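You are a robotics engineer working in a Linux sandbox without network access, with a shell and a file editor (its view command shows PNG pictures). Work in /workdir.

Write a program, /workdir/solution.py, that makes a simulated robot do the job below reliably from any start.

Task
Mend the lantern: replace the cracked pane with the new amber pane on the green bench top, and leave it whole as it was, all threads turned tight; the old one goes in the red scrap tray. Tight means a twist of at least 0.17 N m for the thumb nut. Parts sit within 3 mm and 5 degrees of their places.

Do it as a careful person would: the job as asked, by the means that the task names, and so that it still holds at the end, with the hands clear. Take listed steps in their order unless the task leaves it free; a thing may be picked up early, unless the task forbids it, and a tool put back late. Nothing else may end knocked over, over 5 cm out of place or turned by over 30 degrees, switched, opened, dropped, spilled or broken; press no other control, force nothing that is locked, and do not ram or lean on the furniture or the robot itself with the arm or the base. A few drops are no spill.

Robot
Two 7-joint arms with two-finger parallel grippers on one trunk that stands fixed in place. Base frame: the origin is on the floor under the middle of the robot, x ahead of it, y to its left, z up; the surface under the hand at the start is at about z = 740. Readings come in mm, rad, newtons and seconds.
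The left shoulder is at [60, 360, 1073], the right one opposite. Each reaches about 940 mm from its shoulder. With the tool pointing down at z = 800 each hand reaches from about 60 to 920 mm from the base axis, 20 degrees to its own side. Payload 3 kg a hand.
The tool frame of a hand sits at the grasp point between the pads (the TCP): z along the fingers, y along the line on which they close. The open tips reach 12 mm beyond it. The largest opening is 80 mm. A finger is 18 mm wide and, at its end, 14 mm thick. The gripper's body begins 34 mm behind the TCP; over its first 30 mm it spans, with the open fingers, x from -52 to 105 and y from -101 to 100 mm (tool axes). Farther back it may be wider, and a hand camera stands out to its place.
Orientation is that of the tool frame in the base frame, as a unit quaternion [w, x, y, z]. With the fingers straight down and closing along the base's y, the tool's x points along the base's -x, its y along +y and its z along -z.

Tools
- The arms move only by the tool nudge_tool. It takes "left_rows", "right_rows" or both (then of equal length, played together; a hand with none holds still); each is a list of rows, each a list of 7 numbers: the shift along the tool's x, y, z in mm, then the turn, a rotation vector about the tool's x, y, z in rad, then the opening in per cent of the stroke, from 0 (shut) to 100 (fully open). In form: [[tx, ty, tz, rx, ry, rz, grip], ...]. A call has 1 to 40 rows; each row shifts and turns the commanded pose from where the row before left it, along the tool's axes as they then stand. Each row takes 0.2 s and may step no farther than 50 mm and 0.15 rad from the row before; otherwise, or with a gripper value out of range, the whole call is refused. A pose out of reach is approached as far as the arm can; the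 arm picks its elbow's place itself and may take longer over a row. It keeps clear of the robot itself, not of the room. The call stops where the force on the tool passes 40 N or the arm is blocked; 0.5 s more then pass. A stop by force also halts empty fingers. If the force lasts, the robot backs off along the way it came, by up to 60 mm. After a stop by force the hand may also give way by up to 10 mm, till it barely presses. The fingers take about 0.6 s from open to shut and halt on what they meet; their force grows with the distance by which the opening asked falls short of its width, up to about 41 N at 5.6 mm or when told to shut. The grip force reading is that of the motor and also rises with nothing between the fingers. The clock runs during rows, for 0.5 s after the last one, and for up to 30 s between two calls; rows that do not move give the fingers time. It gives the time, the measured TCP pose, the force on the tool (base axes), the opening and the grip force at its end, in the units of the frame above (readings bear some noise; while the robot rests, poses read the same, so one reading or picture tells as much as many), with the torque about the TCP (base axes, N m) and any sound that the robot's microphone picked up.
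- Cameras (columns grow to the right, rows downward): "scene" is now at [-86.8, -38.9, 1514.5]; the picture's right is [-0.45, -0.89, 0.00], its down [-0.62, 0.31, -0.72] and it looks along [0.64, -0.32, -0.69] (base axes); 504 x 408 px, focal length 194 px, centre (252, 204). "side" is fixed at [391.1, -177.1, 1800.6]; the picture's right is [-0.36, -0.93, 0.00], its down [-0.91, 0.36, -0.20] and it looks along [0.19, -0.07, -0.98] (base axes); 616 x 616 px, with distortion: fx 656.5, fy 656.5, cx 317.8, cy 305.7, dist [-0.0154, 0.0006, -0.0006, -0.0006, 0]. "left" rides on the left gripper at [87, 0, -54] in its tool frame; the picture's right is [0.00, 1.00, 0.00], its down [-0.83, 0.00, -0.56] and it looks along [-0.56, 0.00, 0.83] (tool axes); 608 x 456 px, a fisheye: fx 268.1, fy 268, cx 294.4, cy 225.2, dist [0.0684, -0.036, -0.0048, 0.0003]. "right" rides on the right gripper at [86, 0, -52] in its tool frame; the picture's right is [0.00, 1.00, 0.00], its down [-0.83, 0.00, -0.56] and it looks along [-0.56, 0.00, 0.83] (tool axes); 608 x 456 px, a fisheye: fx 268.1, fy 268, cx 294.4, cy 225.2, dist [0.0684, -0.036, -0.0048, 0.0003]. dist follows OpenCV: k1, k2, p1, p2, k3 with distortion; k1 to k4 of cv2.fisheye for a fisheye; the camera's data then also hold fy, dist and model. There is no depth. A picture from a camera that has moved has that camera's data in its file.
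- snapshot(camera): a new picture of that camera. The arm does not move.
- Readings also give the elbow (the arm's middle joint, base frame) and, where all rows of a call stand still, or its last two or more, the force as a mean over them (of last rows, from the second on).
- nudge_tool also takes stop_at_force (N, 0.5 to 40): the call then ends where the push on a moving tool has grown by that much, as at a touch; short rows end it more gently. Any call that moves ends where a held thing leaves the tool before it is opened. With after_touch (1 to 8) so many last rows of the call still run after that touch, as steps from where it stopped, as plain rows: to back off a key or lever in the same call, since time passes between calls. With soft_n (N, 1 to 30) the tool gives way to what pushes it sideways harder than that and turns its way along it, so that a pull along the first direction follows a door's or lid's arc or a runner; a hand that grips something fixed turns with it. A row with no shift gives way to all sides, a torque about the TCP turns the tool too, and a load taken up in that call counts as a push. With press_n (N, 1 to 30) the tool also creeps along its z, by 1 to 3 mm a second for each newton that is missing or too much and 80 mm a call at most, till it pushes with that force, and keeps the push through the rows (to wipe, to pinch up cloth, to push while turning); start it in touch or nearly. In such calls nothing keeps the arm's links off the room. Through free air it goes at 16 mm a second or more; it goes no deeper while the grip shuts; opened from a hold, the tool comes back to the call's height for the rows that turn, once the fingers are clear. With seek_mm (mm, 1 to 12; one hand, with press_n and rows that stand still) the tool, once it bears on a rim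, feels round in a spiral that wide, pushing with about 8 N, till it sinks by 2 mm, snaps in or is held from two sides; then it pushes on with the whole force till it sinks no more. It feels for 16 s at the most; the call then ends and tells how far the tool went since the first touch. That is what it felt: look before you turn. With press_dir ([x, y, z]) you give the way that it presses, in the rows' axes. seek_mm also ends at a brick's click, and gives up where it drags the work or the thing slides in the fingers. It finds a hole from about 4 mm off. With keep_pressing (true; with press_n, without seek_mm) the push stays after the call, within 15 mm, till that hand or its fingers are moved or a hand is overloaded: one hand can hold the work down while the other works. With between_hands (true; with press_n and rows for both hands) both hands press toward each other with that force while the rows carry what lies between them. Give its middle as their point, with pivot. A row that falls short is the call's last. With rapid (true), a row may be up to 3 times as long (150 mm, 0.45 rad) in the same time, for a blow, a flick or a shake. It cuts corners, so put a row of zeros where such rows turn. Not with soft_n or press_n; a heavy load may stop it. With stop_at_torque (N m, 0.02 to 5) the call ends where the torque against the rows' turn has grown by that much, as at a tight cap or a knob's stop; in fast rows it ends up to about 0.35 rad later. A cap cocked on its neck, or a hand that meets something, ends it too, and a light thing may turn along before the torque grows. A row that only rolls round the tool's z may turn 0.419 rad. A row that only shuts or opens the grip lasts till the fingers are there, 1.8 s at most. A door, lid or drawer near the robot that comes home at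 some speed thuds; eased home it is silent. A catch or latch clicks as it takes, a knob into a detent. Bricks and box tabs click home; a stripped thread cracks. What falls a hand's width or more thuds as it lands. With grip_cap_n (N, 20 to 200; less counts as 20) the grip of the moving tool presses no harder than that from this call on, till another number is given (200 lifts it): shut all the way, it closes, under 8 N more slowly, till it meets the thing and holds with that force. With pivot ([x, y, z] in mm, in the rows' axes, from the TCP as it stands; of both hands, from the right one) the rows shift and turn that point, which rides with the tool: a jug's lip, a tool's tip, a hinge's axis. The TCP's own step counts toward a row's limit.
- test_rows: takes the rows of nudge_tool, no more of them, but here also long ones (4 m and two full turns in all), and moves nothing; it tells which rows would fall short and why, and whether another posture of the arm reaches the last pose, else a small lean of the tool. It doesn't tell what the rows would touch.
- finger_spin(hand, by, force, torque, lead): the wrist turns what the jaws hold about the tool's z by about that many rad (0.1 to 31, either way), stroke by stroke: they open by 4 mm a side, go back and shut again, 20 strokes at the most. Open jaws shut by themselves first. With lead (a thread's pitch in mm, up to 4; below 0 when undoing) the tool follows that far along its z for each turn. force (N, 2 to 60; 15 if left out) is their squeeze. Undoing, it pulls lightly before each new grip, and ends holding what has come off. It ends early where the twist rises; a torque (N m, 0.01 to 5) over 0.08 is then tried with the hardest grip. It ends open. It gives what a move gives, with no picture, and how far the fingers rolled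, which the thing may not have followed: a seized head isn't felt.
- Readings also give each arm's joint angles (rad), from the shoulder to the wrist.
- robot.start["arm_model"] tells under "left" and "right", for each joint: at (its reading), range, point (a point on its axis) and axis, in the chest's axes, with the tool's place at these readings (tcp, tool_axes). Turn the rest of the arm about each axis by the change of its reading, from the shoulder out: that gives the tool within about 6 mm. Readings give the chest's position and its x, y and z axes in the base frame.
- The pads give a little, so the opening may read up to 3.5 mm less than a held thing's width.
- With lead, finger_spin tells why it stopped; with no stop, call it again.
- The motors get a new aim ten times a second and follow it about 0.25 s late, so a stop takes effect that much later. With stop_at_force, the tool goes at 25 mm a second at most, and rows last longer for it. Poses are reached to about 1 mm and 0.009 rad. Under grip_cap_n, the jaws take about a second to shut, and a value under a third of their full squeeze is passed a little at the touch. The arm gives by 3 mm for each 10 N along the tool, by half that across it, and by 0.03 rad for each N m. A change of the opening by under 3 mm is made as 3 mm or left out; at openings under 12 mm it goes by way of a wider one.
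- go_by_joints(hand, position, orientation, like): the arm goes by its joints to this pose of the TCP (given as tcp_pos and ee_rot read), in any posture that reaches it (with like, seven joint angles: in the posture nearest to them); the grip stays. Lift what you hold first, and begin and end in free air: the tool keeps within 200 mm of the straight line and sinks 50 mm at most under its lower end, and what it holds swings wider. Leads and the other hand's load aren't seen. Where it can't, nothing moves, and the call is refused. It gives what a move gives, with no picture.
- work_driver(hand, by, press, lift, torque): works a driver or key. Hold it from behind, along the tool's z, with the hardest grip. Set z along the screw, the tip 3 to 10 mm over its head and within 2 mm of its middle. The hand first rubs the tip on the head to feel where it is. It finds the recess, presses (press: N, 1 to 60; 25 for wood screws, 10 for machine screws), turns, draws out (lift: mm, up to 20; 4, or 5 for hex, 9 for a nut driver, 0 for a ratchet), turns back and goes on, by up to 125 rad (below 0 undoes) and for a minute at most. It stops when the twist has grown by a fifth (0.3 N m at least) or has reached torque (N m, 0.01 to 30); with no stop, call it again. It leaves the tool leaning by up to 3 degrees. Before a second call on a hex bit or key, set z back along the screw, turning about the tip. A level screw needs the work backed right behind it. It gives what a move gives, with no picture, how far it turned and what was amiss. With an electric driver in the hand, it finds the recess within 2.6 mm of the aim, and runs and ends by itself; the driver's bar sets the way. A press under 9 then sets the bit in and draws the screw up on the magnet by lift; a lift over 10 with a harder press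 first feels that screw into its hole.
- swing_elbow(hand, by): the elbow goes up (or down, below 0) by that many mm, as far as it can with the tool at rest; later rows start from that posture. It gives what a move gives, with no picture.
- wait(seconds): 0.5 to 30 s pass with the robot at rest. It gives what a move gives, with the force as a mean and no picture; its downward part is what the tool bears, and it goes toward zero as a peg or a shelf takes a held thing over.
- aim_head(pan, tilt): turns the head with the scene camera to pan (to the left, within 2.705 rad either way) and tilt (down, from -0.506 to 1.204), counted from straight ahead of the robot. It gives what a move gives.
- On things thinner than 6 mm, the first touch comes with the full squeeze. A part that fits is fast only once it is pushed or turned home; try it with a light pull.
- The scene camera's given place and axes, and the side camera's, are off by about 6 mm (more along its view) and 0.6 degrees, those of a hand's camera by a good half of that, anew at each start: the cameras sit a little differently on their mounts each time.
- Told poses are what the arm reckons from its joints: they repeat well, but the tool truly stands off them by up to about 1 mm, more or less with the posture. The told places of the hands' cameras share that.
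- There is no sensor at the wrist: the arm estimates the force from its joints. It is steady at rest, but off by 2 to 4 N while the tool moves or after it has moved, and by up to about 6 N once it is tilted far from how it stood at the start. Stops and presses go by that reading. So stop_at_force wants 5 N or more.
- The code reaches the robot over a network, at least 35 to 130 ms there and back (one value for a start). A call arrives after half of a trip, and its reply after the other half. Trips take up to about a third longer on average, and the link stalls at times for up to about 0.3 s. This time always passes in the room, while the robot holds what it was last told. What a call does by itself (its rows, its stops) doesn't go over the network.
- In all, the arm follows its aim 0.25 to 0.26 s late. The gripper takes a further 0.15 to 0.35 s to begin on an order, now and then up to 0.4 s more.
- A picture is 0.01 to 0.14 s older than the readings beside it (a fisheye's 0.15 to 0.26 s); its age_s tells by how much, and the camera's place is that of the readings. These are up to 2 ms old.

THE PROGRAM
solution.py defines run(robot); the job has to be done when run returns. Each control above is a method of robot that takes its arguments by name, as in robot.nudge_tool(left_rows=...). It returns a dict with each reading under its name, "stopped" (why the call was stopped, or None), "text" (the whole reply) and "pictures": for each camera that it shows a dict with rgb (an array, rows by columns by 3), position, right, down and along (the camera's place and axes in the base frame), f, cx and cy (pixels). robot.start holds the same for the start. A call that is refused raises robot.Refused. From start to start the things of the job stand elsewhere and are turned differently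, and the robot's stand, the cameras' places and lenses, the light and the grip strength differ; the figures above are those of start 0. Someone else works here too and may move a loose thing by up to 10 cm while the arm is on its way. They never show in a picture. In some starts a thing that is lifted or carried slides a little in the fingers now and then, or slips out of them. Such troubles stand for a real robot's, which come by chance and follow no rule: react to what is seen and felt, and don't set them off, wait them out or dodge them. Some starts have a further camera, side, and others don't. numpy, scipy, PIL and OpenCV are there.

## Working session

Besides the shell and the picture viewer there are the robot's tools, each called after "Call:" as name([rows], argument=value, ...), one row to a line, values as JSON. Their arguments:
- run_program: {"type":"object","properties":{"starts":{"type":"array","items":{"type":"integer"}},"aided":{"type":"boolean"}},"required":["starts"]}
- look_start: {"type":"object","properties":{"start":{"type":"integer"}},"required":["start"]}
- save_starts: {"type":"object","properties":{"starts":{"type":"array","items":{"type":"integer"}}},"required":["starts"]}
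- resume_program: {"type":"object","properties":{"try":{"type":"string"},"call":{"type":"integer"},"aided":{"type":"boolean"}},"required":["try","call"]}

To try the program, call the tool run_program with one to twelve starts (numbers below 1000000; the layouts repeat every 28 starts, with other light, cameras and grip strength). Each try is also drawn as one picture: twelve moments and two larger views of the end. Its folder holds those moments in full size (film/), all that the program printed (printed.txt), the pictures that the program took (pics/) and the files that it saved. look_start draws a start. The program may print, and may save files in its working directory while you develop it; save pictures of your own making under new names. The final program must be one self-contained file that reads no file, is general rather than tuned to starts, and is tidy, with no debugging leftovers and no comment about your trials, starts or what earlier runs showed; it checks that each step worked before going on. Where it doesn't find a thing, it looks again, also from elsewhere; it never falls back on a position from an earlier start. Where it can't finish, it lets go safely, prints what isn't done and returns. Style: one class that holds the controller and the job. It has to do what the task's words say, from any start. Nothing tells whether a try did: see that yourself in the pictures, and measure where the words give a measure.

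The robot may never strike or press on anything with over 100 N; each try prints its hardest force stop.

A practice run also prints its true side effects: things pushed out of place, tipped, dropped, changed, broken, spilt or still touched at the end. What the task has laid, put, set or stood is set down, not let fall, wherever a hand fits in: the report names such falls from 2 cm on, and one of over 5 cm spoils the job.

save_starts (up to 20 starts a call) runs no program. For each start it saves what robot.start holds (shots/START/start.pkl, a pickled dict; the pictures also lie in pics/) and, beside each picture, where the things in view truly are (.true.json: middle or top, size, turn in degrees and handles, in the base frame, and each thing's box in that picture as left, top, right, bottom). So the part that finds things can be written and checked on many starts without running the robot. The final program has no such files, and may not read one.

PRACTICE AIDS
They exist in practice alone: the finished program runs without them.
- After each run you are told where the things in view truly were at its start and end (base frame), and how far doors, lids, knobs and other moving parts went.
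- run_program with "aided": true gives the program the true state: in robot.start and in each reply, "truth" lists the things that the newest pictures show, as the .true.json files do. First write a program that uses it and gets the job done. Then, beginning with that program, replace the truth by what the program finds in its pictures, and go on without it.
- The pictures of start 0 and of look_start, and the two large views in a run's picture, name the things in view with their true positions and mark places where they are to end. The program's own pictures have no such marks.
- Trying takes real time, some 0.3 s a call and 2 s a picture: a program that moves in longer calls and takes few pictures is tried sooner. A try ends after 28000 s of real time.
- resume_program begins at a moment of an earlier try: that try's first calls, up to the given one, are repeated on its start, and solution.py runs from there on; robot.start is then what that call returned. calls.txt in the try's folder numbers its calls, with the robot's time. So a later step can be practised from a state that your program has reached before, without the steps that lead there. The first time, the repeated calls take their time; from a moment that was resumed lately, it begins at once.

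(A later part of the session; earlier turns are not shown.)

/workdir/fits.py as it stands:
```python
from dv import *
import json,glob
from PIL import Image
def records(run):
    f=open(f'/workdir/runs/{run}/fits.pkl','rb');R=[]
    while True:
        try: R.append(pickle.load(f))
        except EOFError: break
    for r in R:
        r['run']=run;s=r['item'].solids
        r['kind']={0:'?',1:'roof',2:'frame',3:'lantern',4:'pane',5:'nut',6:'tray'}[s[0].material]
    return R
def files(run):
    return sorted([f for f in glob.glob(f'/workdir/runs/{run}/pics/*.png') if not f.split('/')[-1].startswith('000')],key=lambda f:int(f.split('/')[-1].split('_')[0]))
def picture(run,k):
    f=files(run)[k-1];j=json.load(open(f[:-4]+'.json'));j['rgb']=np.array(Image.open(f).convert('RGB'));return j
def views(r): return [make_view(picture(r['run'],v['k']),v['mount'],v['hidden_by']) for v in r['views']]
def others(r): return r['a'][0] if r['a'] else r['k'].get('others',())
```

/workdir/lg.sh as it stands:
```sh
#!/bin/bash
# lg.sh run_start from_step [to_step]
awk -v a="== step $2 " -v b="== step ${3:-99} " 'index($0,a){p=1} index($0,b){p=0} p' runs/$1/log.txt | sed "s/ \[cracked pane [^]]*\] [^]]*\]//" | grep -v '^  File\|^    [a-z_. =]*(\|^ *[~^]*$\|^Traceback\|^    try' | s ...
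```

```bash
cd /workdir && cat src/c_vision.py
```

```text
# --------------------------------------------------------------------------------- vision

FLAT = (20, 20, 0, 0, 0, 0.3)  # the play of a thing that stands on the bench
LOOSE = (10, 10, 8, 0.15, 0.15, 0.3)  # and of one that has fallen
CELL = 4.0  # the grid of the map of the bench
INSET = 1.5  # how far inside a part's edges its colour is looked for


def make_view(picture, mount=np.eye(4), hidden_by=()):
    """A picture with its colours scaled to the bench top's, and the camera that took it."""
    rgb = picture["rgb"].astype(np.float32)
    soft = cv2.GaussianBlur(rgb, (0, 0), 1.5)[::3, ::3].reshape(-1, 3) + 1
    red, green, blue = np.log(soft).T
    bench = soft[(2 * green - red - blue > 0.3) & (green > red + 0.05) & (green > blue) & (soft[:, 1] > 40)]
    if len(bench) > 100:
        rgb *= PALETTE[0, 0] / np.median(bench[bench[:, 1] >= np.median(bench[:, 1])], 0)
    told = np.eye(4)
    told[:3] = np.stack([picture[k] for k in ("right", "down", "along", "position")], 1)
    rgb = cv2.GaussianBlur(rgb, (0, 0), 0.7)
    yellow = 100 * (1 - (rgb[..., 2:] + 8) / (rgb[..., :2].max(-1, keepdims=True) + 8))
    return Record(rgb=rgb, channels=np.dstack([rgb, yellow]), told=told, T=told @ mount, hidden_by=list(hidden_by),
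                  focal=np.array([picture["f"], picture.get("fy", picture["f"])]),
                  centre=np.array([picture["cx"], picture["cy"]]),
                  dist=picture["dist"] if picture.get("model") == "fisheye" else None)


def lens(view, angle):
    """How far from the centre, in focal lengths, a ray at this angle to the axis is imaged."""
    if view.dist is None:
        return np.tan(np.minimum(angle, 1.5))
    return angle * np.polyval([*view.dist[::-1], 1.0], np.minimum(angle, 1.3) ** 2)


def project(view, points, T=None):
    T = view.T if T is None else T
    local = (points - T[:3, 3]) @ T[:3, :3]
    radius = np.hypot(local[..., 0], local[..., 1]) + 1e-9
    scale = lens(view, np.arctan2(radius, local[..., 2])) / radius
    return local[..., :2] * scale[..., None] * view.focal + view.centre


def rays_through(view, pixels):
    flat = (pixels - view.centre) / view.focal
    table = np.linspace(0, 1.45, 300)
    angle = np.interp(np.linalg.norm(flat, axis=-1), lens(view, table), table)[..., None]
    return np.concatenate([unit(flat) * np.sin(angle), np.cos(angle)], -1) @ view.T[:3, :3].T


def in_picture(view, pixels, margin=3):
    rows, columns = view.rgb.shape[:2]
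    inside = ((pixels > margin) & (pixels < (columns - margin, rows - margin))).all(-1)
    if view.dist is not None:
        inside &= np.linalg.norm((pixels - view.centre) / view.focal, axis=-1) < 1.1
    return inside


def sample(image, pixels):
    pixels = pixels.astype(np.float32)
    return cv2.remap(image, pixels[..., 0], pixels[..., 1], cv2.INTER_LINEAR)


def cast(origin, rays, things):
    """For each ray the distance to the first solid, its material and whether its top is hit."""
    depth = np.full(len(rays), np.inf)
    material = np.zeros(len(rays), int)
    top = np.zeros(len(rays), bool)
    for item in things:
        start = carry_points(inverse(item.T), origin)
        ways = rays @ item.T[:3, :3] + 1e-12
        upward = np.abs(item.T[2, :3]) > 0.7
        for s in item.solids:
            o = start - s.middle
            close = np.flatnonzero((ways @ o) ** 2 > o @ o - s.half @ s.half)
            way = ways[close]
            a, b = (-s.half - o) / way, (s.half - o) / way
            near, far = np.minimum(a, b), np.maximum(a, b)
            if s.round:
                square = (way[:, :2] ** 2).sum(1)
                middle = -(way[:, :2] @ o[:2]) / square
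                spread = middle ** 2 - (o[:2] @ o[:2] - s.half[0] ** 2) / square
                spread = np.where(spread > 0, np.sqrt(np.abs(spread)), -1e6)
                near[:, :2], far[:, :2] = (middle - spread)[:, None], (middle + spread)[:, None]
            enter = near.max(1)
            hit = (enter < far.min(1)) & (enter > 0) & (enter < depth[close])
            at = close[hit]
            depth[at], material[at], top[at] = enter[hit], s.material, upward[near[hit].argmax(1)]
    return depth, material, top


def edge_points(solids, eye=np.zeros(3)):
    """Points along the solids' edges and outlines as seen from eye, and the edges' directions."""
    points, directions = [], []

    def line(middle, axis, half):
        count = max(2, int(half / 1.5))
        direction = np.eye(3)[axis]
        points.append(middle + np.outer((np.arange(count) + 0.5) / count * 2 - 1, direction * half))
        directions.append(np.tile(direction, (count, 1)))

    for s in solids:
        if s.round:
            around = np.linspace(0, 2 * np.pi, int(8 + 3 * s.half[0]), endpoint=False)
            outward = np.stack([np.cos(around), np.sin(around), 0 * around], 1)
            toward = eye - s.middle
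            graze = np.arccos(min(1.0, s.half[0] / (np.hypot(*toward[:2]) + 1e-9)))
            for sign in (-1, 1):
                points.append(s.middle + outward * s.half[0] + sign * s.half[2] * UP)
                directions.append(np.cross(UP, outward))
                line(s.middle + heading(bearing(toward) + sign * graze) * s.half[0], 2, s.half[2])
        else:
            for axis in range(3):
                for signs in ((0, 1, 1), (0, 1, -1), (0, -1, 1), (0, -1, -1)):
                    line(s.middle + np.roll(signs, axis) * s.half, axis, s.half[axis])
    return np.concatenate(points), np.concatenate(directions)


def find_edges(view, item, others, reach):
    """Look, up to reach pixels across each visible edge of the item, for the change of colour
    that is due there. Gives the model points, the pixels found, their normals and weights."""
    eye = view.T[:3, 3]
    points, directions = edge_points([s for s in item.solids if s.sharp], carry_points(inverse(item.T), eye))
    world = carry_points(item.T, points)
    pixels = project(view, world)
    along = project(view, carry_points(item.T, points + directions)) - pixels
    normals = unit(along)[:, ::-1] * (1, -1)
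    sides = np.concatenate([pixels - normals, pixels + normals])
    hits = cast(eye, rays_through(view, sides), [item, *others, *view.hidden_by])
    depth, material, top = (h.reshape(2, -1) for h in hits)
    distance = np.linalg.norm(world - eye, axis=1)
    own = cast(eye, unit(world - eye), [item, *others, *view.hidden_by])[0] > distance - 1.0
    # Brass mirrors its surroundings, so its outline is told by its yellowness alone.
    brass = np.diff((material == MATERIALS.index("brass")) * 100.0, axis=0).T
    change = np.hstack([np.diff(PALETTE[material, top.astype(int)], axis=0)[0] * (brass == 0), brass])
    keep = (own & np.isfinite(depth).any(0) & (np.linalg.norm(change, axis=1) > 25)
            & (material != MATERIALS.index("hand")).all(0) & in_picture(view, pixels, reach + 2))
    points, pixels, normals, change = points[keep], pixels[keep], normals[keep], unit(change[keep])
    if not keep.any():
        return points, pixels, normals, np.zeros(0)
    offsets = np.arange(-reach - 1.5, reach + 1.6, 0.5)
    profile = (sample(view.channels, pixels[:, None] + normals[:, None] * offsets[:, None]) * change[:, None]).sum(-1)
    slope, offsets = profile[:, 4:] - profile[:, :-4], offsets[2:-2]
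    peak = (slope[:, 1:-1] >= slope[:, :-2]) & (slope[:, 1:-1] > slope[:, 2:])
    merit = peak * np.sqrt(np.maximum(slope[:, 1:-1], 0)) / (1 + (offsets[1:-1] / reach) ** 2)
    best = merit.argmax(1) + 1
    before, here, after = (slope[np.arange(len(best)), best + k] for k in (-1, 0, 1))
    shift = offsets[best] + 0.25 * np.clip((after - before) / np.maximum(2 * here - before - after, 1e-6), -1, 1)
    weights = np.clip((here - 5) / 20, 0, 1) * (merit.max(1) > 0)
    return points, pixels + normals * shift[:, None], normals, weights


def fit(item, views, others=(), play=FLAT, reaches=(8, 5, 3, 2, 2), axes=None, mount_play=(0,) * 6):
    """Move the item, and with mount_play also the camera on its mount, till the edges agree.
    play is how far it may be off along and about level axes, or those given. Gives the pose,
    the share of the edges that were found where they are due, and their number."""
    axes = levelled(item.T) if axes is None else axes
    offset, mount = inverse(axes) @ item.T, inverse(views[0].told) @ views[0].T
    spread = np.array([*play, *mount_play], float)
    if all(s.round for s in item.solids) and abs(offset[2, 2]) > 0.9:
        spread[5] = 0
    free = np.flatnonzero(spread)
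    state = np.zeros(12)

    def placed(s):
        return axes @ pose(s[:3], s[3:6]) @ offset

    def misses(s, found):
        T, camera = placed(s), mount @ pose(s[6:9], s[9:])
        return np.concatenate([((project(v, carry_points(T, points), v.told @ camera) - pixels) * normals).sum(1)
                               for v, (points, pixels, normals, _) in zip(views, found)])

    for reach in reaches:
        found = [find_edges(view, thing(item.solids, placed(state)), others, reach) for view in views]
        weights = np.concatenate([f[3] for f in found])
        if (weights > 0).sum() < 8:
            return Record(T=item.T, share=0.0, count=0)
        for _ in range(3):
            miss = misses(state, found)
            slopes = np.stack([(misses(state + np.eye(12)[k] * spread[k] * 1e-3, found) - miss) * 1e3 for k in free], 1)
            trust = weights / (1 + (miss / (0.3 * reach)) ** 2)
            normal = slopes.T @ (slopes * trust[:, None]) + np.eye(len(free))
            state[free] -= spread[free] * np.linalg.solve(normal, slopes.T @ (trust * miss) + state[free] / spread[free])
        for view in views:
            view.T = view.told @ mount @ pose(state[6:9], state[9:])
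    agreed = (np.abs(misses(state, found)) < 1.0) & (weights > 0)
    return Record(T=placed(state), share=agreed.mean(), count=int(agreed.sum()))


def likeness(view, material):
    """For each pixel 1 where it has the material's colour and -1 where it has not."""
    rgb = view.rgb + 8
    traits = np.log(rgb[..., 0] / rgb[..., 1]), np.log(rgb[..., 2] / rgb[..., 1]), view.rgb.mean(-1)
    inside = [(trait > low) & (trait < high) for trait, (low, high) in zip(traits, TINTS[material])]
    return np.all(inside, 0).astype(np.float32) * 2 - 1


def level_grid(middle, cells, step):
    """The points of a level square around middle, 2 * cells + 1 across."""
    ticks = np.arange(-cells, cells + 1) * step
    return middle + np.stack([*np.meshgrid(ticks, ticks), np.zeros((len(ticks),) * 2)], -1)


def visible(view, points, things=()):
    """Which of the points are in the picture, with nothing before them."""
    seen = in_picture(view, project(view, points))
    sight = points[seen] - view.T[:3, 3]
    seen[seen] = cast(view.T[:3, 3], unit(sight), [*view.hidden_by, *things])[0] > np.linalg.norm(sight, axis=1) - 3
    return seen


def plan_view(view, material, grid, others=()):
    """The likeness to the material at each point of the grid; 0 where the point can't be seen."""
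    return sample(likeness(view, material), project(view, grid)) * visible(view, grid, others)


def survey(views, material, grid, others):
    """The likeness to the material on the grid, as the mean of the views that see each point."""
    plans = np.array([plan_view(view, material, grid, others) for view in views])
    return (plans.sum(0) / np.maximum(np.count_nonzero(plans, 0), 1)).astype(np.float32)


def top_marks(solids, ground=None, rim=8.0):
    """A pattern for search: the tops of these solids have their colour and what lies around them
    has not. With ground, the height of the bench, there is bare bench around the whole."""
    ticks = np.arange(-110, 110.1, 2.0)
    points = np.stack(np.meshgrid(ticks, ticks), -1).reshape(-1, 2)

    def outside(group):
        return np.min([np.linalg.norm(points - s.middle[:2], axis=1) - s.half[0] if s.round
                       else (np.abs(points - s.middle[:2]) - s.half[:2]).max(1) for s in group], 0)

    marks = []
    for material, level in sorted({(s.material, s.middle[2] + s.half[2]) for s in solids}):
        beyond = outside([s for s in solids if (s.material, s.middle[2] + s.half[2]) == (material, level)])
        marks += [(MATERIALS[material], level, points[(beyond < 0) & (beyond > -2 * rim)], 1),
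                  (MATERIALS[material], level, points[(beyond > 1.5) & (beyond < 1.5 + rim)], -1)]
    if ground is not None:
        beyond = outside(solids)
        marks.append(("bench", ground, points[(beyond > rim) & (beyond < 3 * rim)], 1))
    return marks


def leaflet_marks():
    """A pattern for search: the white margins of the leaflet's front, and the bench before it."""
    def row(along, height, ahead=0.0):
        return np.stack([along, np.full(len(along), -68 + 0.268 * height - ahead)], 1)

    whole, ends, past = np.linspace(-205, 205, 60), np.r_[-207:-200:3, 201:208:3], np.r_[-226:-213:3, 214:227:3]
    return [("paper", 4, row(whole, 4), 1), ("bench", 0, row(whole, 0, 6), 1), ("bench", 4, row(whole, 4), -1),
            ("paper", 283, row(whole, 283), 1),
            *[("paper", h, row(along, h), sign) for h in (40, 120) for along, sign in ((ends, 1), (past, -1))]]


def search(views, marks, around, radius, yaws, others=(), step=2.5, count=3):
    """The best places for a pattern near the point around, whose z is the height of the part's
    foot. marks holds (material, height, points, 1 for is or -1 for is not). Gives (score, pose)."""
    extent = int(max(np.linalg.norm(points, axis=1).max() for _, _, points, _ in marks) / step) + 1
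    cells = int(radius / step) + extent
    maps = {(material, level): survey(views, material, level_grid(around + level * UP, cells, step), others)
            for material, level in {mark[:2] for mark in marks}}
    scores = []
    for yaw in yaws:
        kernels = {key: np.zeros((2 * extent + 1,) * 2, np.float32) for key in maps}
        for material, level, points, sign in marks:
            at = np.round(points @ upright(0, 0, 0, yaw)[:2, :2].T / step).astype(int) + extent
            np.add.at(kernels[material, level], (at[:, 1], at[:, 0]), sign / len(points) / len(marks))
        scores.append(sum(cv2.matchTemplate(maps[key], kernels[key], cv2.TM_CCORR) for key in maps))
    scores, best = np.array(scores), []
    for _ in range(count):
        k, row, column = np.unravel_index(scores.argmax(), scores.shape)
        x, y = around[:2] + (np.array([column, row]) + extent - cells) * step
        best.append((float(scores[k, row, column]), upright(x, y, around[2], yaws[k])))
        scores[:, max(0, row - 8):row + 9, max(0, column - 8):column + 9] = -1
    return best


def tally(views, solids, things, points):
    """For each point in space the mean vote of the views that see it: 1 if the solids' material shows
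    there, -1 if what is known to lie behind it does, and 0 if it may be either or neither."""
    total = 0
    for view in views:
        eye, (rows, columns) = view.T[:3, 3], view.rgb.shape[:2]
        pixels = np.stack(np.meshgrid(np.arange(0, columns, 2), np.arange(0, rows, 2)), -1).reshape(-1, 2)
        depth, behind, _ = cast(eye, rays_through(view, pixels), [*things, *view.hidden_by])
        looks = [likeness(view, name)[::2, ::2].ravel() if name in TINTS else 1 for name in MATERIALS]
        backdrop = np.where(np.isfinite(depth), np.choose(behind, looks), 1)
        votes = (looks[solids[0].material] - backdrop) / 2 * in_picture(view, pixels)
        at = np.round(np.clip(project(view, points), 0, pixels[-1]) / 2).astype(int) @ (1, (columns + 1) // 2)
        total += votes[at] * (np.linalg.norm(points - eye, axis=-1) < depth[at])
    return total / len(views)


def sightings(views, solids, things, around, step=7.0):
    """The places over the bench where several views agree on a stray part like this, the likeliest first."""
    space = np.array([level_grid(np.array([*around[:2], z]), 60, step) for z in BENCH + np.arange(3, 170, step)])
    agreed = np.maximum(tally(views, solids, things, space) - 1 / len(views), 0)
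    mass, places = gaussian_filter(agreed, size_of(solids) / 4 / step, mode="constant"), []
    while len(places) < 3 and mass.max() > 0.002:
        places.append(space[np.unravel_index(mass.argmax(), mass.shape)])
        mass[np.linalg.norm(space - places[-1], axis=-1) < size_of(solids)] = 0
    return places


def tumbled_poses(views, solids, things, place):
    """For each range of tilt the pose near place, not sunk into the bench, that the views' votes favour."""
    size, (points, weights) = size_of(solids), probes(solids)
    step, corner, inner = size / 50, place - 0.8 * size, points[weights > 0]
    votes = gaussian_filter(tally(views, solids, things, corner + step * np.moveaxis(np.indices((81,) * 3), 0, -1)), 0.8)

    def placed(states):
        turns = Rotation.from_euler("zyz", states[3:].T).as_matrix()
        origins = place + states[:3].T - turns @ inner.mean(0)
        origins[:, 2] = np.maximum(origins[:, 2], BENCH + INSET - (turns[:, 2] @ inner.T).min(1))
        return turns, origins

    def doubt(states):
        turns, origins = placed(states)
        cells = np.round(((turns @ points.T).T + (origins - corner).T) / step).astype(int).swapaxes(0, 1)
        return -weights @ votes[tuple(np.clip(cells, 0, 80))]

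    shifts, around = [(-8 - size / 4, 8 + size / 4)] * 3, (-np.pi, np.pi)
    best = [differential_evolution(doubt, [*shifts, around, (tilt - 0.2, tilt + 0.2), around], maxiter=50, popsize=25,
                                   tol=0, seed=0, polish=False, vectorized=True, updating="deferred").x
            for tilt in np.linspace(0, np.pi, 9)]
    return [pose(origin, Rotation.from_matrix(turn).as_rotvec()) for turn, origin in zip(*placed(np.transpose(best)))]


def hole_evidence(views, item, holes, things):
    """How well dark dots show at those of the item's spots that are holes (1), and at none of the others (-1)."""
    signs = []
    for spot, sign in holes:
        patch = carry_points(item.T, level_grid(np.array(spot), 5, 1.0))
        for view in views:
            if abs(unit(view.T[:3, 3] - patch[5, 5]) @ item.T[:3, 2]) > 0.4 and visible(view, patch, [item, *things]).all():
                shade = sample(view.rgb, project(view, patch)).sum(-1)
                signs.append(sign * (0.65 - shade[2:-2, 2:-2].min() / np.median(shade)))
    return np.mean(signs or 0)


def crack_share(view, T, things):
    """How much of the face of the pane at T is crossed by pale lines; -1 if it isn't seen well."""
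    toward = unit(carry_points(inverse(T), view.T[:3, 3]) - PANE[0].middle)
    x, z = np.meshgrid(np.arange(-36, 36.1, 1.0), np.arange(14, 74.1, 1.0))
    points = carry_points(T, np.stack([x, np.full_like(x, 2.5 * np.sign(toward[1])), z], -1))
    seen = cv2.erode(visible(view, points, things).astype(np.uint8), np.ones((7, 7))) > 0
    if abs(toward[1]) < 0.45 or seen.mean() < 0.45:
        return -1.0
    blue = cv2.GaussianBlur(sample(view.rgb, project(view, points))[..., 2], (0, 0), 0.8)
    return (cv2.morphologyEx(blue, cv2.MORPH_TOPHAT, np.ones((11, 11)))[seen] > 10).mean()


def pane_shift(view, T):
    """How far a pane that is seen edge-on stands from T along its length, by where its foot ends."""
    side = np.sign(carry_points(inverse(T), view.T[:3, 3])[0])
    along = np.arange(26.5, 66.6, 0.25)
    red, green, _ = sample(view.rgb, project(view, carry_points(T, np.outer(side * along, (1, 0, 0))))[None])[0].T
    return side * (along[2 + np.argmax((red - green)[:-4] - (red - green)[4:])] - 46.5)


def distance_to(item, points):
    """For each point its distance from the item; below 0 inside it."""
    local = carry_points(inverse(item.T), points)
    least = np.full(len(local), np.inf)
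    for s in item.solids:
        beyond = np.abs(local - s.middle) - s.half
        if s.round:
            beyond = np.stack([np.linalg.norm((local - s.middle)[:, :2], axis=1) - s.half[0], beyond[:, 2]], 1)
        least = np.minimum(least, np.linalg.norm(np.maximum(beyond, 0), axis=1) + np.minimum(beyond.max(1), 0))
    return least


def outline(things):
    """Points on the things' edges, about 9 mm apart."""
    return np.concatenate([carry_points(item.T, edge_points(item.solids)[0][::3]) for item in things])


def probes(solids):
    """Points just inside the solids' edges, where their colour is due, and just outside, where it is not.
    Their weights add up to 1 and to -0.5."""
    item, groups = thing(solids, np.eye(4)), []
    for by in (-INSET, 2 + size_of(solids) / 40):
        points = outline([thing([Record(**{**vars(s), "half": s.half + by}) for s in solids], item.T)])
        groups.append(points[distance_to(item, points) / by > 0.9])
    inner, outer = groups
    return np.concatenate(groups), np.r_[np.full(len(inner), 1 / len(inner)), np.full(len(outer), -0.5 / len(outer))]


def size_of(solids):
    """The diagonal of the box round the solids."""
    return np.linalg.norm(np.ptp(outline([thing(solids, np.eye(4))]), axis=0))


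def footprint(item, corner):
    """The polygon that the item covers on a map whose first cell lies at corner."""
    return cv2.convexHull(np.round((outline([item]) - corner)[:, :2] / CELL).astype(np.int32))
```

```bash
cd /workdir && ls runs | tr '\n' ' ' | cut -c1-3000; echo; grep -l "slipped out" runs/*/log.txt | while read f; do echo $f $(grep -h "slipped out" $f | grep EXC | cut -c1-70 | head -2); done
```

```text
003_start0 004_start0 005_start0 006_start0 007_start0 008_start0 009_start0 009_start15 009_start18 009_start20 009_start23 009_start24 009_start4 009_start9 010_start0 011_start0 012_start0 013_start0 014_start0 015_start0 016_start0 017_start0 018_start0 019_start0 020_start0 021_start0 021_start9 022_start0 023_start12 023_start3 023_start9 024_start12 024_start22 024_start3 024_start9 025_start7 026_start12 026_start3 027_start12 027_start3 028_start0 029_start0 029_start12 029_start3 029_start9 030_start0 030_start20 030_start24 030_start9 031_start9 032_start0 032_start20 032_start24 032_start9 033_start0 033_start1 033_start2 033_start20 033_start24 033_start9 034_start10 034_start11 034_start13 034_start14 034_start16 034_start17 034_start19 034_start21 034_start25 034_start5 034_start6 034_start8 035_start10 035_start12 035_start13 035_start15 035_start18 035_start19 035_start2 035_start25 035_start3 035_start4 035_start5 035_start7 036_start7 037_start7 038_start7 039_start7 040_start7 041_start7 042_start7 043_start7 044_start26 044_start27 045_start28 045_start29 045_start32 045_start37 046_start28 047_start12 047_start2 047_start28 047_start29 047_start32 047_start37 048_start10 048_start12 048_start2 048_start29 048_start3 048_start37 048_start4 048_start7 

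runs/023_start3/log.txt
runs/027_start3/log.txt
runs/029_start3/log.txt
runs/034_start19/log.txt
runs/034_start25/log.txt
runs/035_start10/log.txt EXC Slipped('the new pane slipped out of the fingers') put_on seat tra
runs/035_start13/log.txt EXC Slipped('a thumb nut slipped out of the fingers') put_on lift move
runs/035_start19/log.txt EXC Slipped('the new pane slipped out of the fingers') put_on seat tra
runs/035_start3/log.txt EXC Slipped('the frame slipped out of the fingers') take_off park set_
```

```bash
cd /workdir && W=230 ./lg.sh 048_start37 7 8 | head -70
```

```text
== step 7 put on the frame call 226 t 524 real 600 cpu 44
 > set_right the frame
 > take the frame
  #227 [529] 21  p[363.2, 217.1, 789.4] F[-0.3, 0.9, 1.8] Mz-0.02 w41.5 q7 0.113
  #228 snap
    fit frame 1v share 0.75 n247 (389.9,263.0,739.9 -119.9 tilt0.3) moved[0.28 0.43 0.  ]
  #229 [530] 2  p[363.6, 218.2, 779.6] F[-1.1, 0.7, 0.1] Mz-0.03 w41.5 q7 0.143
  #230 [532] 6 SF p[363.6, 218.4, 753.5] F[-0.2, 0.7, 0.4] Mz-0.04 w41.5 q7 0.18
  #231 [533] 1  p[363.4, 218.5, 753.4] F[0.0, 1.1, 0.7] Mz-0.03 w23.6 q7 0.18
 > lift
  #232 [534] 5  p[363.9, 218.4, 789.1] F[-1.2, 0.8, -1.4] Mz0.01 w23.6 q7 0.113
 > seat 
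  #233 [537] 7  p[459.4, 164.5, 908.2] F[-1.3, 1.4, 0.4] Mz0.03 w33.6 q7 0.358 heard: thud
  FORCED drop frame (459.4,164.5,908.2 174.3 tilt0.5)
EXC Slipped('forced') put_on seat travel follow play
 > recover
  #234 [539] 10  p[459.5, 164.7, 957.4] F[0.6, 0.7, 0.3] Mz-0.11 w41.5 q7 0.288
 > find the frame 
  #235 [542] 10  p[437.4, 226.3, 1039.8] F[0.4, 0.5, 0.2] Mz0.06 w41.5 q7 -0.094
  #236 snap [lantern frame [423.0, 240.0, 750.0] 159.0 tilt178]
  #237 [546] 15  p[450.9, 190.1, 1040.0] F[-1.4, 1.0, 0.4] Mz-0.05 w41.5 q7 1.288
  #238 snap [lantern frame [423.0, 240.0, 750.0] 159.0 tilt178]
  #239 [552] 25  p[472.8, 245.8, 1040.6] F[-0.6, -0.1, 0.3] Mz-0.1 w41.5 q7 -1.576
  #240 snap [lantern frame [423.0, 240.0, 750.0] 159.0 tilt178]
  #241 [555] 15  p[495.1, 213.3, 1040.3] F[0.0, 1.4, 0.9] Mz-0.07 w41.5 q7 -2.887
  #242 snap [lantern frame [423.0, 240.0, 750.0] 159.0 tilt178]
    fit white lantern 4v share 0.68 n1365 (669.5,49.1,740.0 147.9) moved[ 0.21 -0.06  0.  ] err[0.53 0.09 0.  ] -0.1
    sightings 4 [[423.0, 251.0, 764.0], [682.0, 55.0, 806.0]]
  #243 [562] 26  p[395.1, 259.7, 934.1] F[0.5, 0.8, 0.9] Mz0.04 w41.5 q7 -0.133
  #244 snap [lantern frame [423.0, 240.0, 750.0] 159.0 tilt178]
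  #245 [566] 15  p[410.0, 224.7, 934.2] F[-0.7, 0.4, 1.1] Mz0.07 w41.5 q7 1.257
  #246 snap [lantern frame [423.0, 240.0, 750.0] 159.0 tilt178]
  #247 [572] 27  p[429.5, 280.6, 934.4] F[-0.6, -0.4, 0.3] Mz-0.03 w41.5 q7 -1.585
  #248 snap [lantern frame [423.0, 240.0, 750.0] 159.0 tilt178]
  #249 [576] 15  p[453.6, 249.5, 934.6] F[-2.1, 0.9, 0.8] Mz-0.1 w41.5 q7 -2.88
  #250 snap [lantern frame [423.0, 240.0, 750.0] 159.0 tilt178]
    MADE frame 4 [423.5, 240.4, 747.0] 69 tilt0 seated0 best (1.84, 1.03) TRUE [([423.0, 240.0, 750.0], 159.0, 178)]
== step 7 put on the frame call 250 t 576 real 644 cpu 52
 > set_right the frame
 > take the frame
  #251 [587] 27  p[442.6, 288.2, 788.2] F[-1.6, 1.4, 0.8] Mz0.05 w41.5 q7 -0.258
  #252 snap [lantern frame [423.0, 240.0, 750.0] 159.0 tilt178]
    fit frame 1v share 0.33 n111 (423.2,240.6,740.0 69.4) moved[-0.35  0.2   0.  ] err[ 0.2   0.57 -3.  ] 0.4 tilt178
    search wood 0.63@424,240,740/70 0.36@444,343,740/70 0.36@469,333,740/64
    fit frame 1v share 0.33 n110 (423.2,240.6,740.0 69.3) moved[-0.35  0.2   0.  ] err[ 0.19  0.57 -3.  ] 0.3 tilt178
 > find the frame 
  #253 [591] 14  p[394.2, 249.7, 1039.3] F[0.7, 0.6, 1.2] Mz-0.02 w41.5 q7 -0.012
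  #254 snap [lantern frame [423.0, 240.0, 750.0] 159.0 tilt178]
  #255 [594] 15  p[409.7, 213.6, 1039.6] F[-0.4, 1.1, 0.8] Mz-0.08 w41.5 q7 1.316
  #256 snap [lantern frame [423.0, 240.0, 750.0] 159.0 tilt178]
  #257 [601] 27  p[430.3, 268.9, 1040.0] F[-0.2, -0.2, -0.6] Mz-0.16 w41.5 q7 -1.457
  #258 snap [lantern frame [423.0, 240.0, 750.0] 159.0 tilt178]
  #259 [605] 15  p[453.0, 238.2, 1039.7] F[-0.9, 1.3, 0.8] Mz-0.01 w41.5 q7 -2.728
  #260 snap [lantern frame [423.0, 240.0, 750.0] 159.0 tilt178]
    fit white lantern 4v share 0.65 n1174 (669.8,49.0,740.0 147.8) moved[ 0.25 -0.11  0.  ] err[ 0.79 -0.01  0.  ] -0.2
    sightings 4 [[431.0, 240.0, 764.0], [662.0, 51.0, 820.0]]
  #261 [611] 25  p[402.3, 249.6, 934.8] F[-0.3, 1.1, 1.8] Mz-0.08 w41.5 q7 -0.005
  #262 snap [lantern frame [423.0, 240.0, 750.0] 159.0 tilt178]
  #263 [615] 15  p[416.5, 214.0, 934.8] F[-0.4, 0.5, 0.4] Mz-0.03 w41.5 q7 1.381
  #264 snap [lantern frame [423.0, 240.0, 750.0] 159.0 tilt178]
  #265 [621] 25  p[437.8, 269.1, 934.4] F[-1.8, -0.9, 0.5] Mz0.06 w41.5 q7 -1.518
  #266 snap [lantern frame [423.0, 240.0, 750.0] 159.0 tilt178]
  #267 [625] 15  p[460.3, 238.2, 935.0] F[0.0, 1.2, 0.2] Mz0.04 w41.5 q7 -2.845
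  #268 snap [lantern frame [423.0, 240.0, 750.0] 159.0 tilt178]
    MADE frame 4 [423.4, 240.4, 747.0] 69 tilt0 seated0 best (1.83, 1.02) TRUE [([423.0, 240.0, 750.0], 159.0, 178)]
  #269 [636] 27  p[442.0, 289.2, 788.4] F[-0.9, 1.0, 1.1] Mz0.1 w41.5 q7 -0.438
  #270 snap [lantern frame [423.0, 240.0, 750.0] 159.0 tilt178]
    fit frame 1v share 0.34 n112 (423.0,240.7,740.0 69.4) moved[-0.36  0.25  0.  ] err[ 0.04  0.67 -3.  ] 0.4 tilt178
    search wood 0.62@423,240,740/70 0.36@468,333,740/64 0.36@443,343,740/70
    fit frame 1v share 0.34 n111 (423.0,240.7,740.0 69.4) moved[-0.36  0.25  0.  ] err[ 0.04  0.67 -3.  ] 0.4 tilt178
```

```bash
cd /workdir && ls runs/048_start37/pics | head -3; grep -c snap runs/048_start37/log.txt; awk '/snap/{n++} /#252 snap/{print n} /#244 snap/{print n}' runs/048_start37/log.txt; ls runs/048_start37/pics | wc -l; cat see.py | head -40
```

```text
000_left.json
000_left.png
000_right.json
119
62
66
246
from fits import *
def sees(run,what='make'):
    f=open(f'/workdir/runs/{run}/see.pkl','rb');R=[]
    while True:
        try: R.append(pickle.load(f))
        except EOFError: break
    for r in R: r['run']=run
    return [r for r in R if r['what']==what]
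def crop(v,p,half,size=200,gain=1.5,img=None):
    s=half*v.focal[0]/np.linalg.norm(p-v.T[:3,3])/(size/2);g=project(v,p)+level_grid(0,size//2,s)[...,:2]
    return np.clip(sample(v.rgb if img is None else img,g)*gain,0,255).astype(np.uint8)
```

```bash
cd /workdir && cat fits.py | head -30; ls runs/048_start37/pics | sed -n '120,140p'
```

```text
from dv import *
import json,glob
from PIL import Image
def records(run):
    f=open(f'/workdir/runs/{run}/fits.pkl','rb');R=[]
    while True:
        try: R.append(pickle.load(f))
        except EOFError: break
    for r in R:
        r['run']=run;s=r['item'].solids
        r['kind']={0:'?',1:'roof',2:'frame',3:'lantern',4:'pane',5:'nut',6:'tray'}[s[0].material]
    return R
def files(run):
    return sorted([f for f in glob.glob(f'/workdir/runs/{run}/pics/*.png') if not f.split('/')[-1].startswith('000')],key=lambda f:int(f.split('/')[-1].split('_')[0]))
def picture(run,k):
    f=files(run)[k-1];j=json.load(open(f[:-4]+'.json'));j['rgb']=np.array(Image.open(f).convert('RGB'));return j
def views(r): return [make_view(picture(r['run'],v['k']),v['mount'],v['hidden_by']) for v in r['views']]
def others(r): return r['a'][0] if r['a'] else r['k'].get('others',())
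266_left.png
268_left.json
268_left.png
277_left.json
277_left.png
279_left.json
279_left.png
281_left.json
281_left.png
283_left.json
283_left.png
285_left.json
285_left.png
288_left.json
288_left.png
290_left.json
290_left.png
292_left.json
292_left.png
294_left.json
294_left.png
```

```bash
cd /workdir && python -c "
from PIL import Image
a=[Image.open(f'runs/048_start37/pics/{n}_left.png') for n in (252,244)]
im=Image.new('RGB',(1216,456))
for i,x in enumerate(a): im.paste(x,(608*i,0))
im.save('my/v.png')"
```

```text
Traceback (most recent call last):
  File "<string>", line 3, in <module>
    a=[Image.open(f'runs/048_start37/pics/{n}_left.png') for n in (252,244)]
       ~~~~~~~~~~^^^^^^^^^^^^^^^^^^^^^^^^^^^^^^^^^^^^^^^
FileNotFoundError: [Errno 2] No such file or directory: 'runs/048_start37/pics/252_left.png'
```

View /workdir/my/v.png

```text
The path /workdir/my/v.png does not exist. Please provide a valid path.
```

```bash
cd /workdir && cat > pv.py <<'E'
"""pv.py run call1 call2 ... -> my/v.png : pictures of these snapshot calls"""
import sys,re
from fits import *
run=sys.argv[1];ks={};n=0
for l in open(f'runs/{run}/log.txt'):
    m=re.match(r'  #(\d+) snap',l)
    if m: n+=1;ks[int(m.group(1))]=n
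F=files(run);a=[Image.open(F[ks[int(c)]-1]) for c in sys.argv[2:]]
w=min(len(a),2);im=Image.new('RGB',(608*w,456*((len(a)+1)//2)))
for i,x in enumerate(a): im.paste(x,(608*(i%2),456*(i//2)))
im.save('my/v.png')
E
python pv.py 048_start37 252 244
```

```text
(no output)
```

View /workdir/my/v.png

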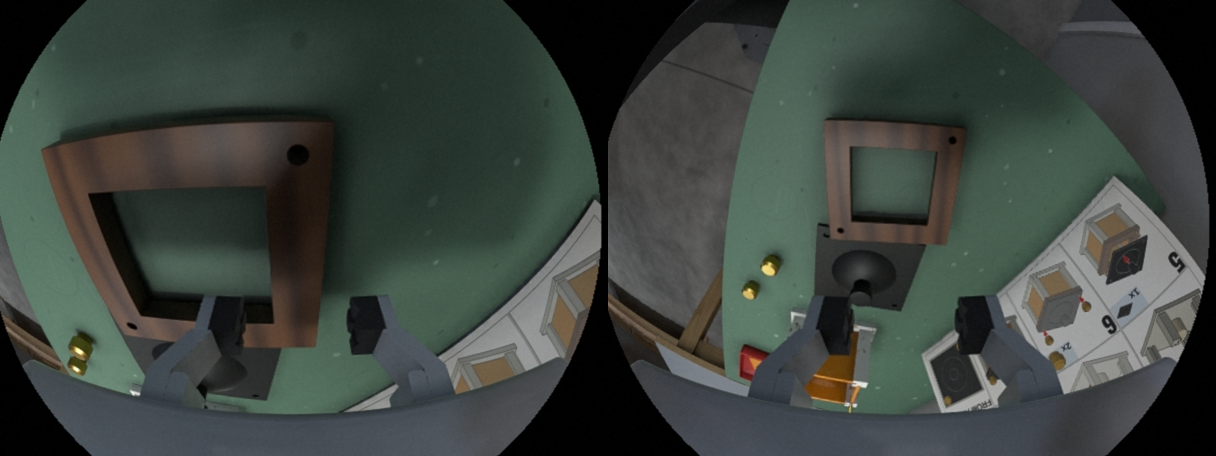

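```bash
cd /workdir && ls runs/035_start10 runs/035_start13; python sm.py 048 60 | cut -c1-1500
```

```text
runs/035_start10:
calls.txt
ck0.pkl
ck1.pkl
ck2.pkl
ck3.pkl
ck4.pkl
ck5.pkl
ck6.pkl
film
film.png
fits.pkl
log.txt
pics
printed.txt
solution.py

runs/035_start13:
calls.txt
ck0.pkl
ck1.pkl
ck10.pkl
ck11.pkl
ck2.pkl
ck3.pkl
ck4.pkl
ck5.pkl
ck6.pkl
ck7.pkl
ck8.pkl
ck9.pkl
film
film.png
fits.pkl
log.txt
pics
printed.txt
solution.py
start2 1#71:nut z749 e4.4 t89/85 q1.38 | 1#71:("a thumb nut lies where the fingers can't get round i 
start3 1#73:nut z751 e0.7 t0/0 q2.04 | 
    2#117:MADE nut 4 False best (0.55,0.13) TRUE [([554,-399,11],169,180),([435,-324,751],45,0)] | 
    2#125:MADE nut 4 False best (0.55,0.17) TRUE [([554,-399,11],169,180),([435,-324,751],45,0)] | 
    2#149:MADE nut 4 False best (0.67,0.17) TRUE [([554,-399,11],169,180),([435,-324,751],45,0)] | 
    2#165:MADE nut 4 False best (0.7,0.04) TRUE [([554,-399,11],169,180),([435,-324,751],45,0)] | 
    2#173:MADE nut 4 False best (0.12,-0.12) TRUE [([554,-399,11],169,180),([435,-324,751],45,0)] | 
    2#181:MADE nut 4 False best (0.49,0.15) TRUE [([554,-399,11],169,180),([435,-324,751],45,0)] | 2#197:nut z848 e138.3 t174/0 q1.1 | 2#197:("a thumb nut lies where the fingers can't get round i 
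start4 4#139:frame z747 e0.9 t0/0 q1.83 | T0.30 L0.30 | 7#217:frame z846 e1.4 t0/0 q1.63 S | 8#240:roof z764 e0.9 t0/0 q1.63 | 9#283:nut z876 e2.0 t3/0 q1.69 | T0.00 L0.05 | 10#413:nut z751 e0.4 t177/180 q1.69 | T2.70 L0.48 | 10#460:nut z752 e0.9 t84/85 q2.04 | T1.90 L0.47 | 10#482:nut z752 e1.8 t81/85 q1.61 | T0.90 L0.51 | 10#523:nut z752 e1.1 t91/90 q2.02 | T1.75 L0.23 | 10#555:nut z751 e1.1 t87/85 q1.77 | T1.75 L0.26 | 10#587:nut z751 e1.2 t86/85 q1.92 | T1.69 L0.21 | 10#619:nut z751 e1.2 t88/85 q1.94 | 10#619:("a thumb nut can't be stood up") put_on set_right 20
start7 
    1#81:MADE nut 4 False best (0.6,0.08) TRUE [([416,-89,871],-131,0),([-221,-1345,11],-22,180)] | 
    1#89:MADE nut 4 False best (0.55,0.16) TRUE [([416,-89,871],-131,0),([-221,-1345,11],-22,180)] | 
    1#105:MADE nut 4 False best (0.51,0.04) TRUE [([416,-89,871],-131,0),([-221,-1345,11],-22,180)] | 1#113:nut z870 e1.0 t3/0 q0.95 | T0.00 L0.05 | 1#119:STOP40 | 1#119:('the arm met something on its way') take_off set_righ | 1#120:STOP49 
start10 3#168:roof z764 e0.8 t0/0 q1.71 | 4#192:frame z747 e0.9 t0/0 q1.86 | T0.45 L0.45 | 7#267:frame z747 e1.1 t0/0 q1.82 | 9#324:nut z751 e0.6 t0/0 q2.06 | 10#445:nut z751 e0.8 t0/0 q1.65 | T0.58 L0.58 | 10#478:nut z751 e1.7 t0/0 q1.87 
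start12 1#73:nut z877 e0.9 t3/0 q1.53 | T0.00 L0.06 | 2#129:nut z876 e0.9 t2/0 q1.62 | T0.00 L0.04 | 3#166:roof z887 e1.0 t10/10 q1.59 | T0.00 L0.18 | 4#203:frame z747 e0.2 t0/0 q1.7 | T0.30 L0.30 | 7#291:frame z747 e0.6 t0/0 q1.71 | 10#456:nut z871 e0.4 t3/0 q1.64 | T0.00 L0.05 11
start29 3#122:roof z890 e1.0 t10/10 q1.71 | T0.00 L0.18 | 4#159:frame z747 e0.6 t0/0 q1.84 | 7#224:frame z798 e0.8 t59/59 q1.44 | T0.20 L0.83 | 7#255:frame z747 e0.1 t0/0 q1.78 | 8#296:roof z877 e0.9 t0/0 q1.66 S | 10#419:nut z751 e0.4 t0/0 q2.03 
start37 2#107:nut z751 e0.4 t0/0 q2.0 | 3#132:roof z764 e0.9 t0/0 q1.53 | 4#156:frame z774 e0.9 t27/153 q1.76 | T0.00 L0.46 | T0.55 L0.55 | 7#250:frame z747 e3.1 t0/178 q1.84 | 7#268:frame z747 e3.1 t0/178 q1.83 | 7#286:frame z747 e3.1 t0/178 q1.85 | 7#304:frame z747 e3.1 t0/178 q1.84 | 7#322:frame z747 e3.1 t0/178 q1.85 | 7#340:frame z747 e3.1 t0/178 q1.83 | 7#358:frame z747 e3.1 t0/178 q1.83 | 7#358:("the frame can't be grasped") put_on pick_up take 13
```

```bash
cd /workdir && awk '/#461 /{p=1} /#560 /{p=0} p' runs/048_start4/log.txt | grep -v "snap\|fit white\|sightings\|w35.5\|w36" | cut -c1-220 | head -70
```

```text
(no output)
```

```bash
cd /workdir && cat t30.py t15.py; grep -h "slipped" runs/034_start19/log.txt runs/034_start25/log.txt runs/023_start3/log.txt | head
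```

```text
from t15 import *
def top(m,extra=(),S=2.0):
    im=np.zeros((480,420,3),np.uint8);c=m.lantern.T[:2,3];y0=150 if c[1]>0 else -200
    f=lambda p:(int((p[0]-20)/2.4),int(240-(p[1]-y0)/2.4))
    for p in m.cells[m.bare>0][::2]:
        x,y=f(p)
        if 0<=x<420 and 0<=y<480: im[y,x]=(0,130,0)
    for p in outline(m.things()+list(extra)): cv2.circle(im,f(p),0,(255,200,200),-1)
    for s in (360,-360): cv2.circle(im,f((60,s)),30,(200,200,255),1)
    cv2.circle(im,f(m.shoulder),5,(255,255,0),-1)
    return im
if __name__=='__main__':
    ims=[]
    for s in (2,3,4,5,7,10,12,13,15,18,19,25):
        try: m=restore(f'035_start{s}',6)
        except: m=restore(f'035_start{s}',4)
        im=top(m);cv2.putText(im,str(s),(5,20),0,.7,(255,255,255));ims.append(im)
    mont(ims,4,'my/m.png')
from fits import *
import sys
def restore(run,k):
    ck=pickle.load(open(f'/workdir/runs/{run}/ck{k}.pkl','rb'));m=LanternMender.__new__(LanternMender);m.__dict__.update(ck['vars']);return m
def draw(m,extra=()):
    im=np.zeros((560,480,3),np.uint8);c=m.lantern.T[:2,3]
    f=lambda p:(int((p[0]-100)/2),int(280-(p[1]-(150 if c[1]>0 else -200))/2))
    for p,r in m.spots: cv2.circle(im,f(p),4,(0,int(min(255,r*2)),0) if r<106 else (0,255,255),-1)
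    for p in outline(m.things()+list(extra)): cv2.circle(im,f(p),1,(255,80,80),-1)
    return im
if __name__=='__main__':
    mont([draw(restore(f'024_start{s}',3)) for s in (3,9,12,22)],4,'my/m.png')
    raise Slipped(f"{self.held.name} slipped out of the fingers")
core.Slipped: the frame slipped out of the fingers
    raise Slipped(f"{self.held.name} slipped out of the fingers")
core.Slipped: the roof slipped out of the fingers
    raise LookupError(f"{self.held.name} slipped out of the fingers")
LookupError: a thumb nut slipped out of the fingers
```

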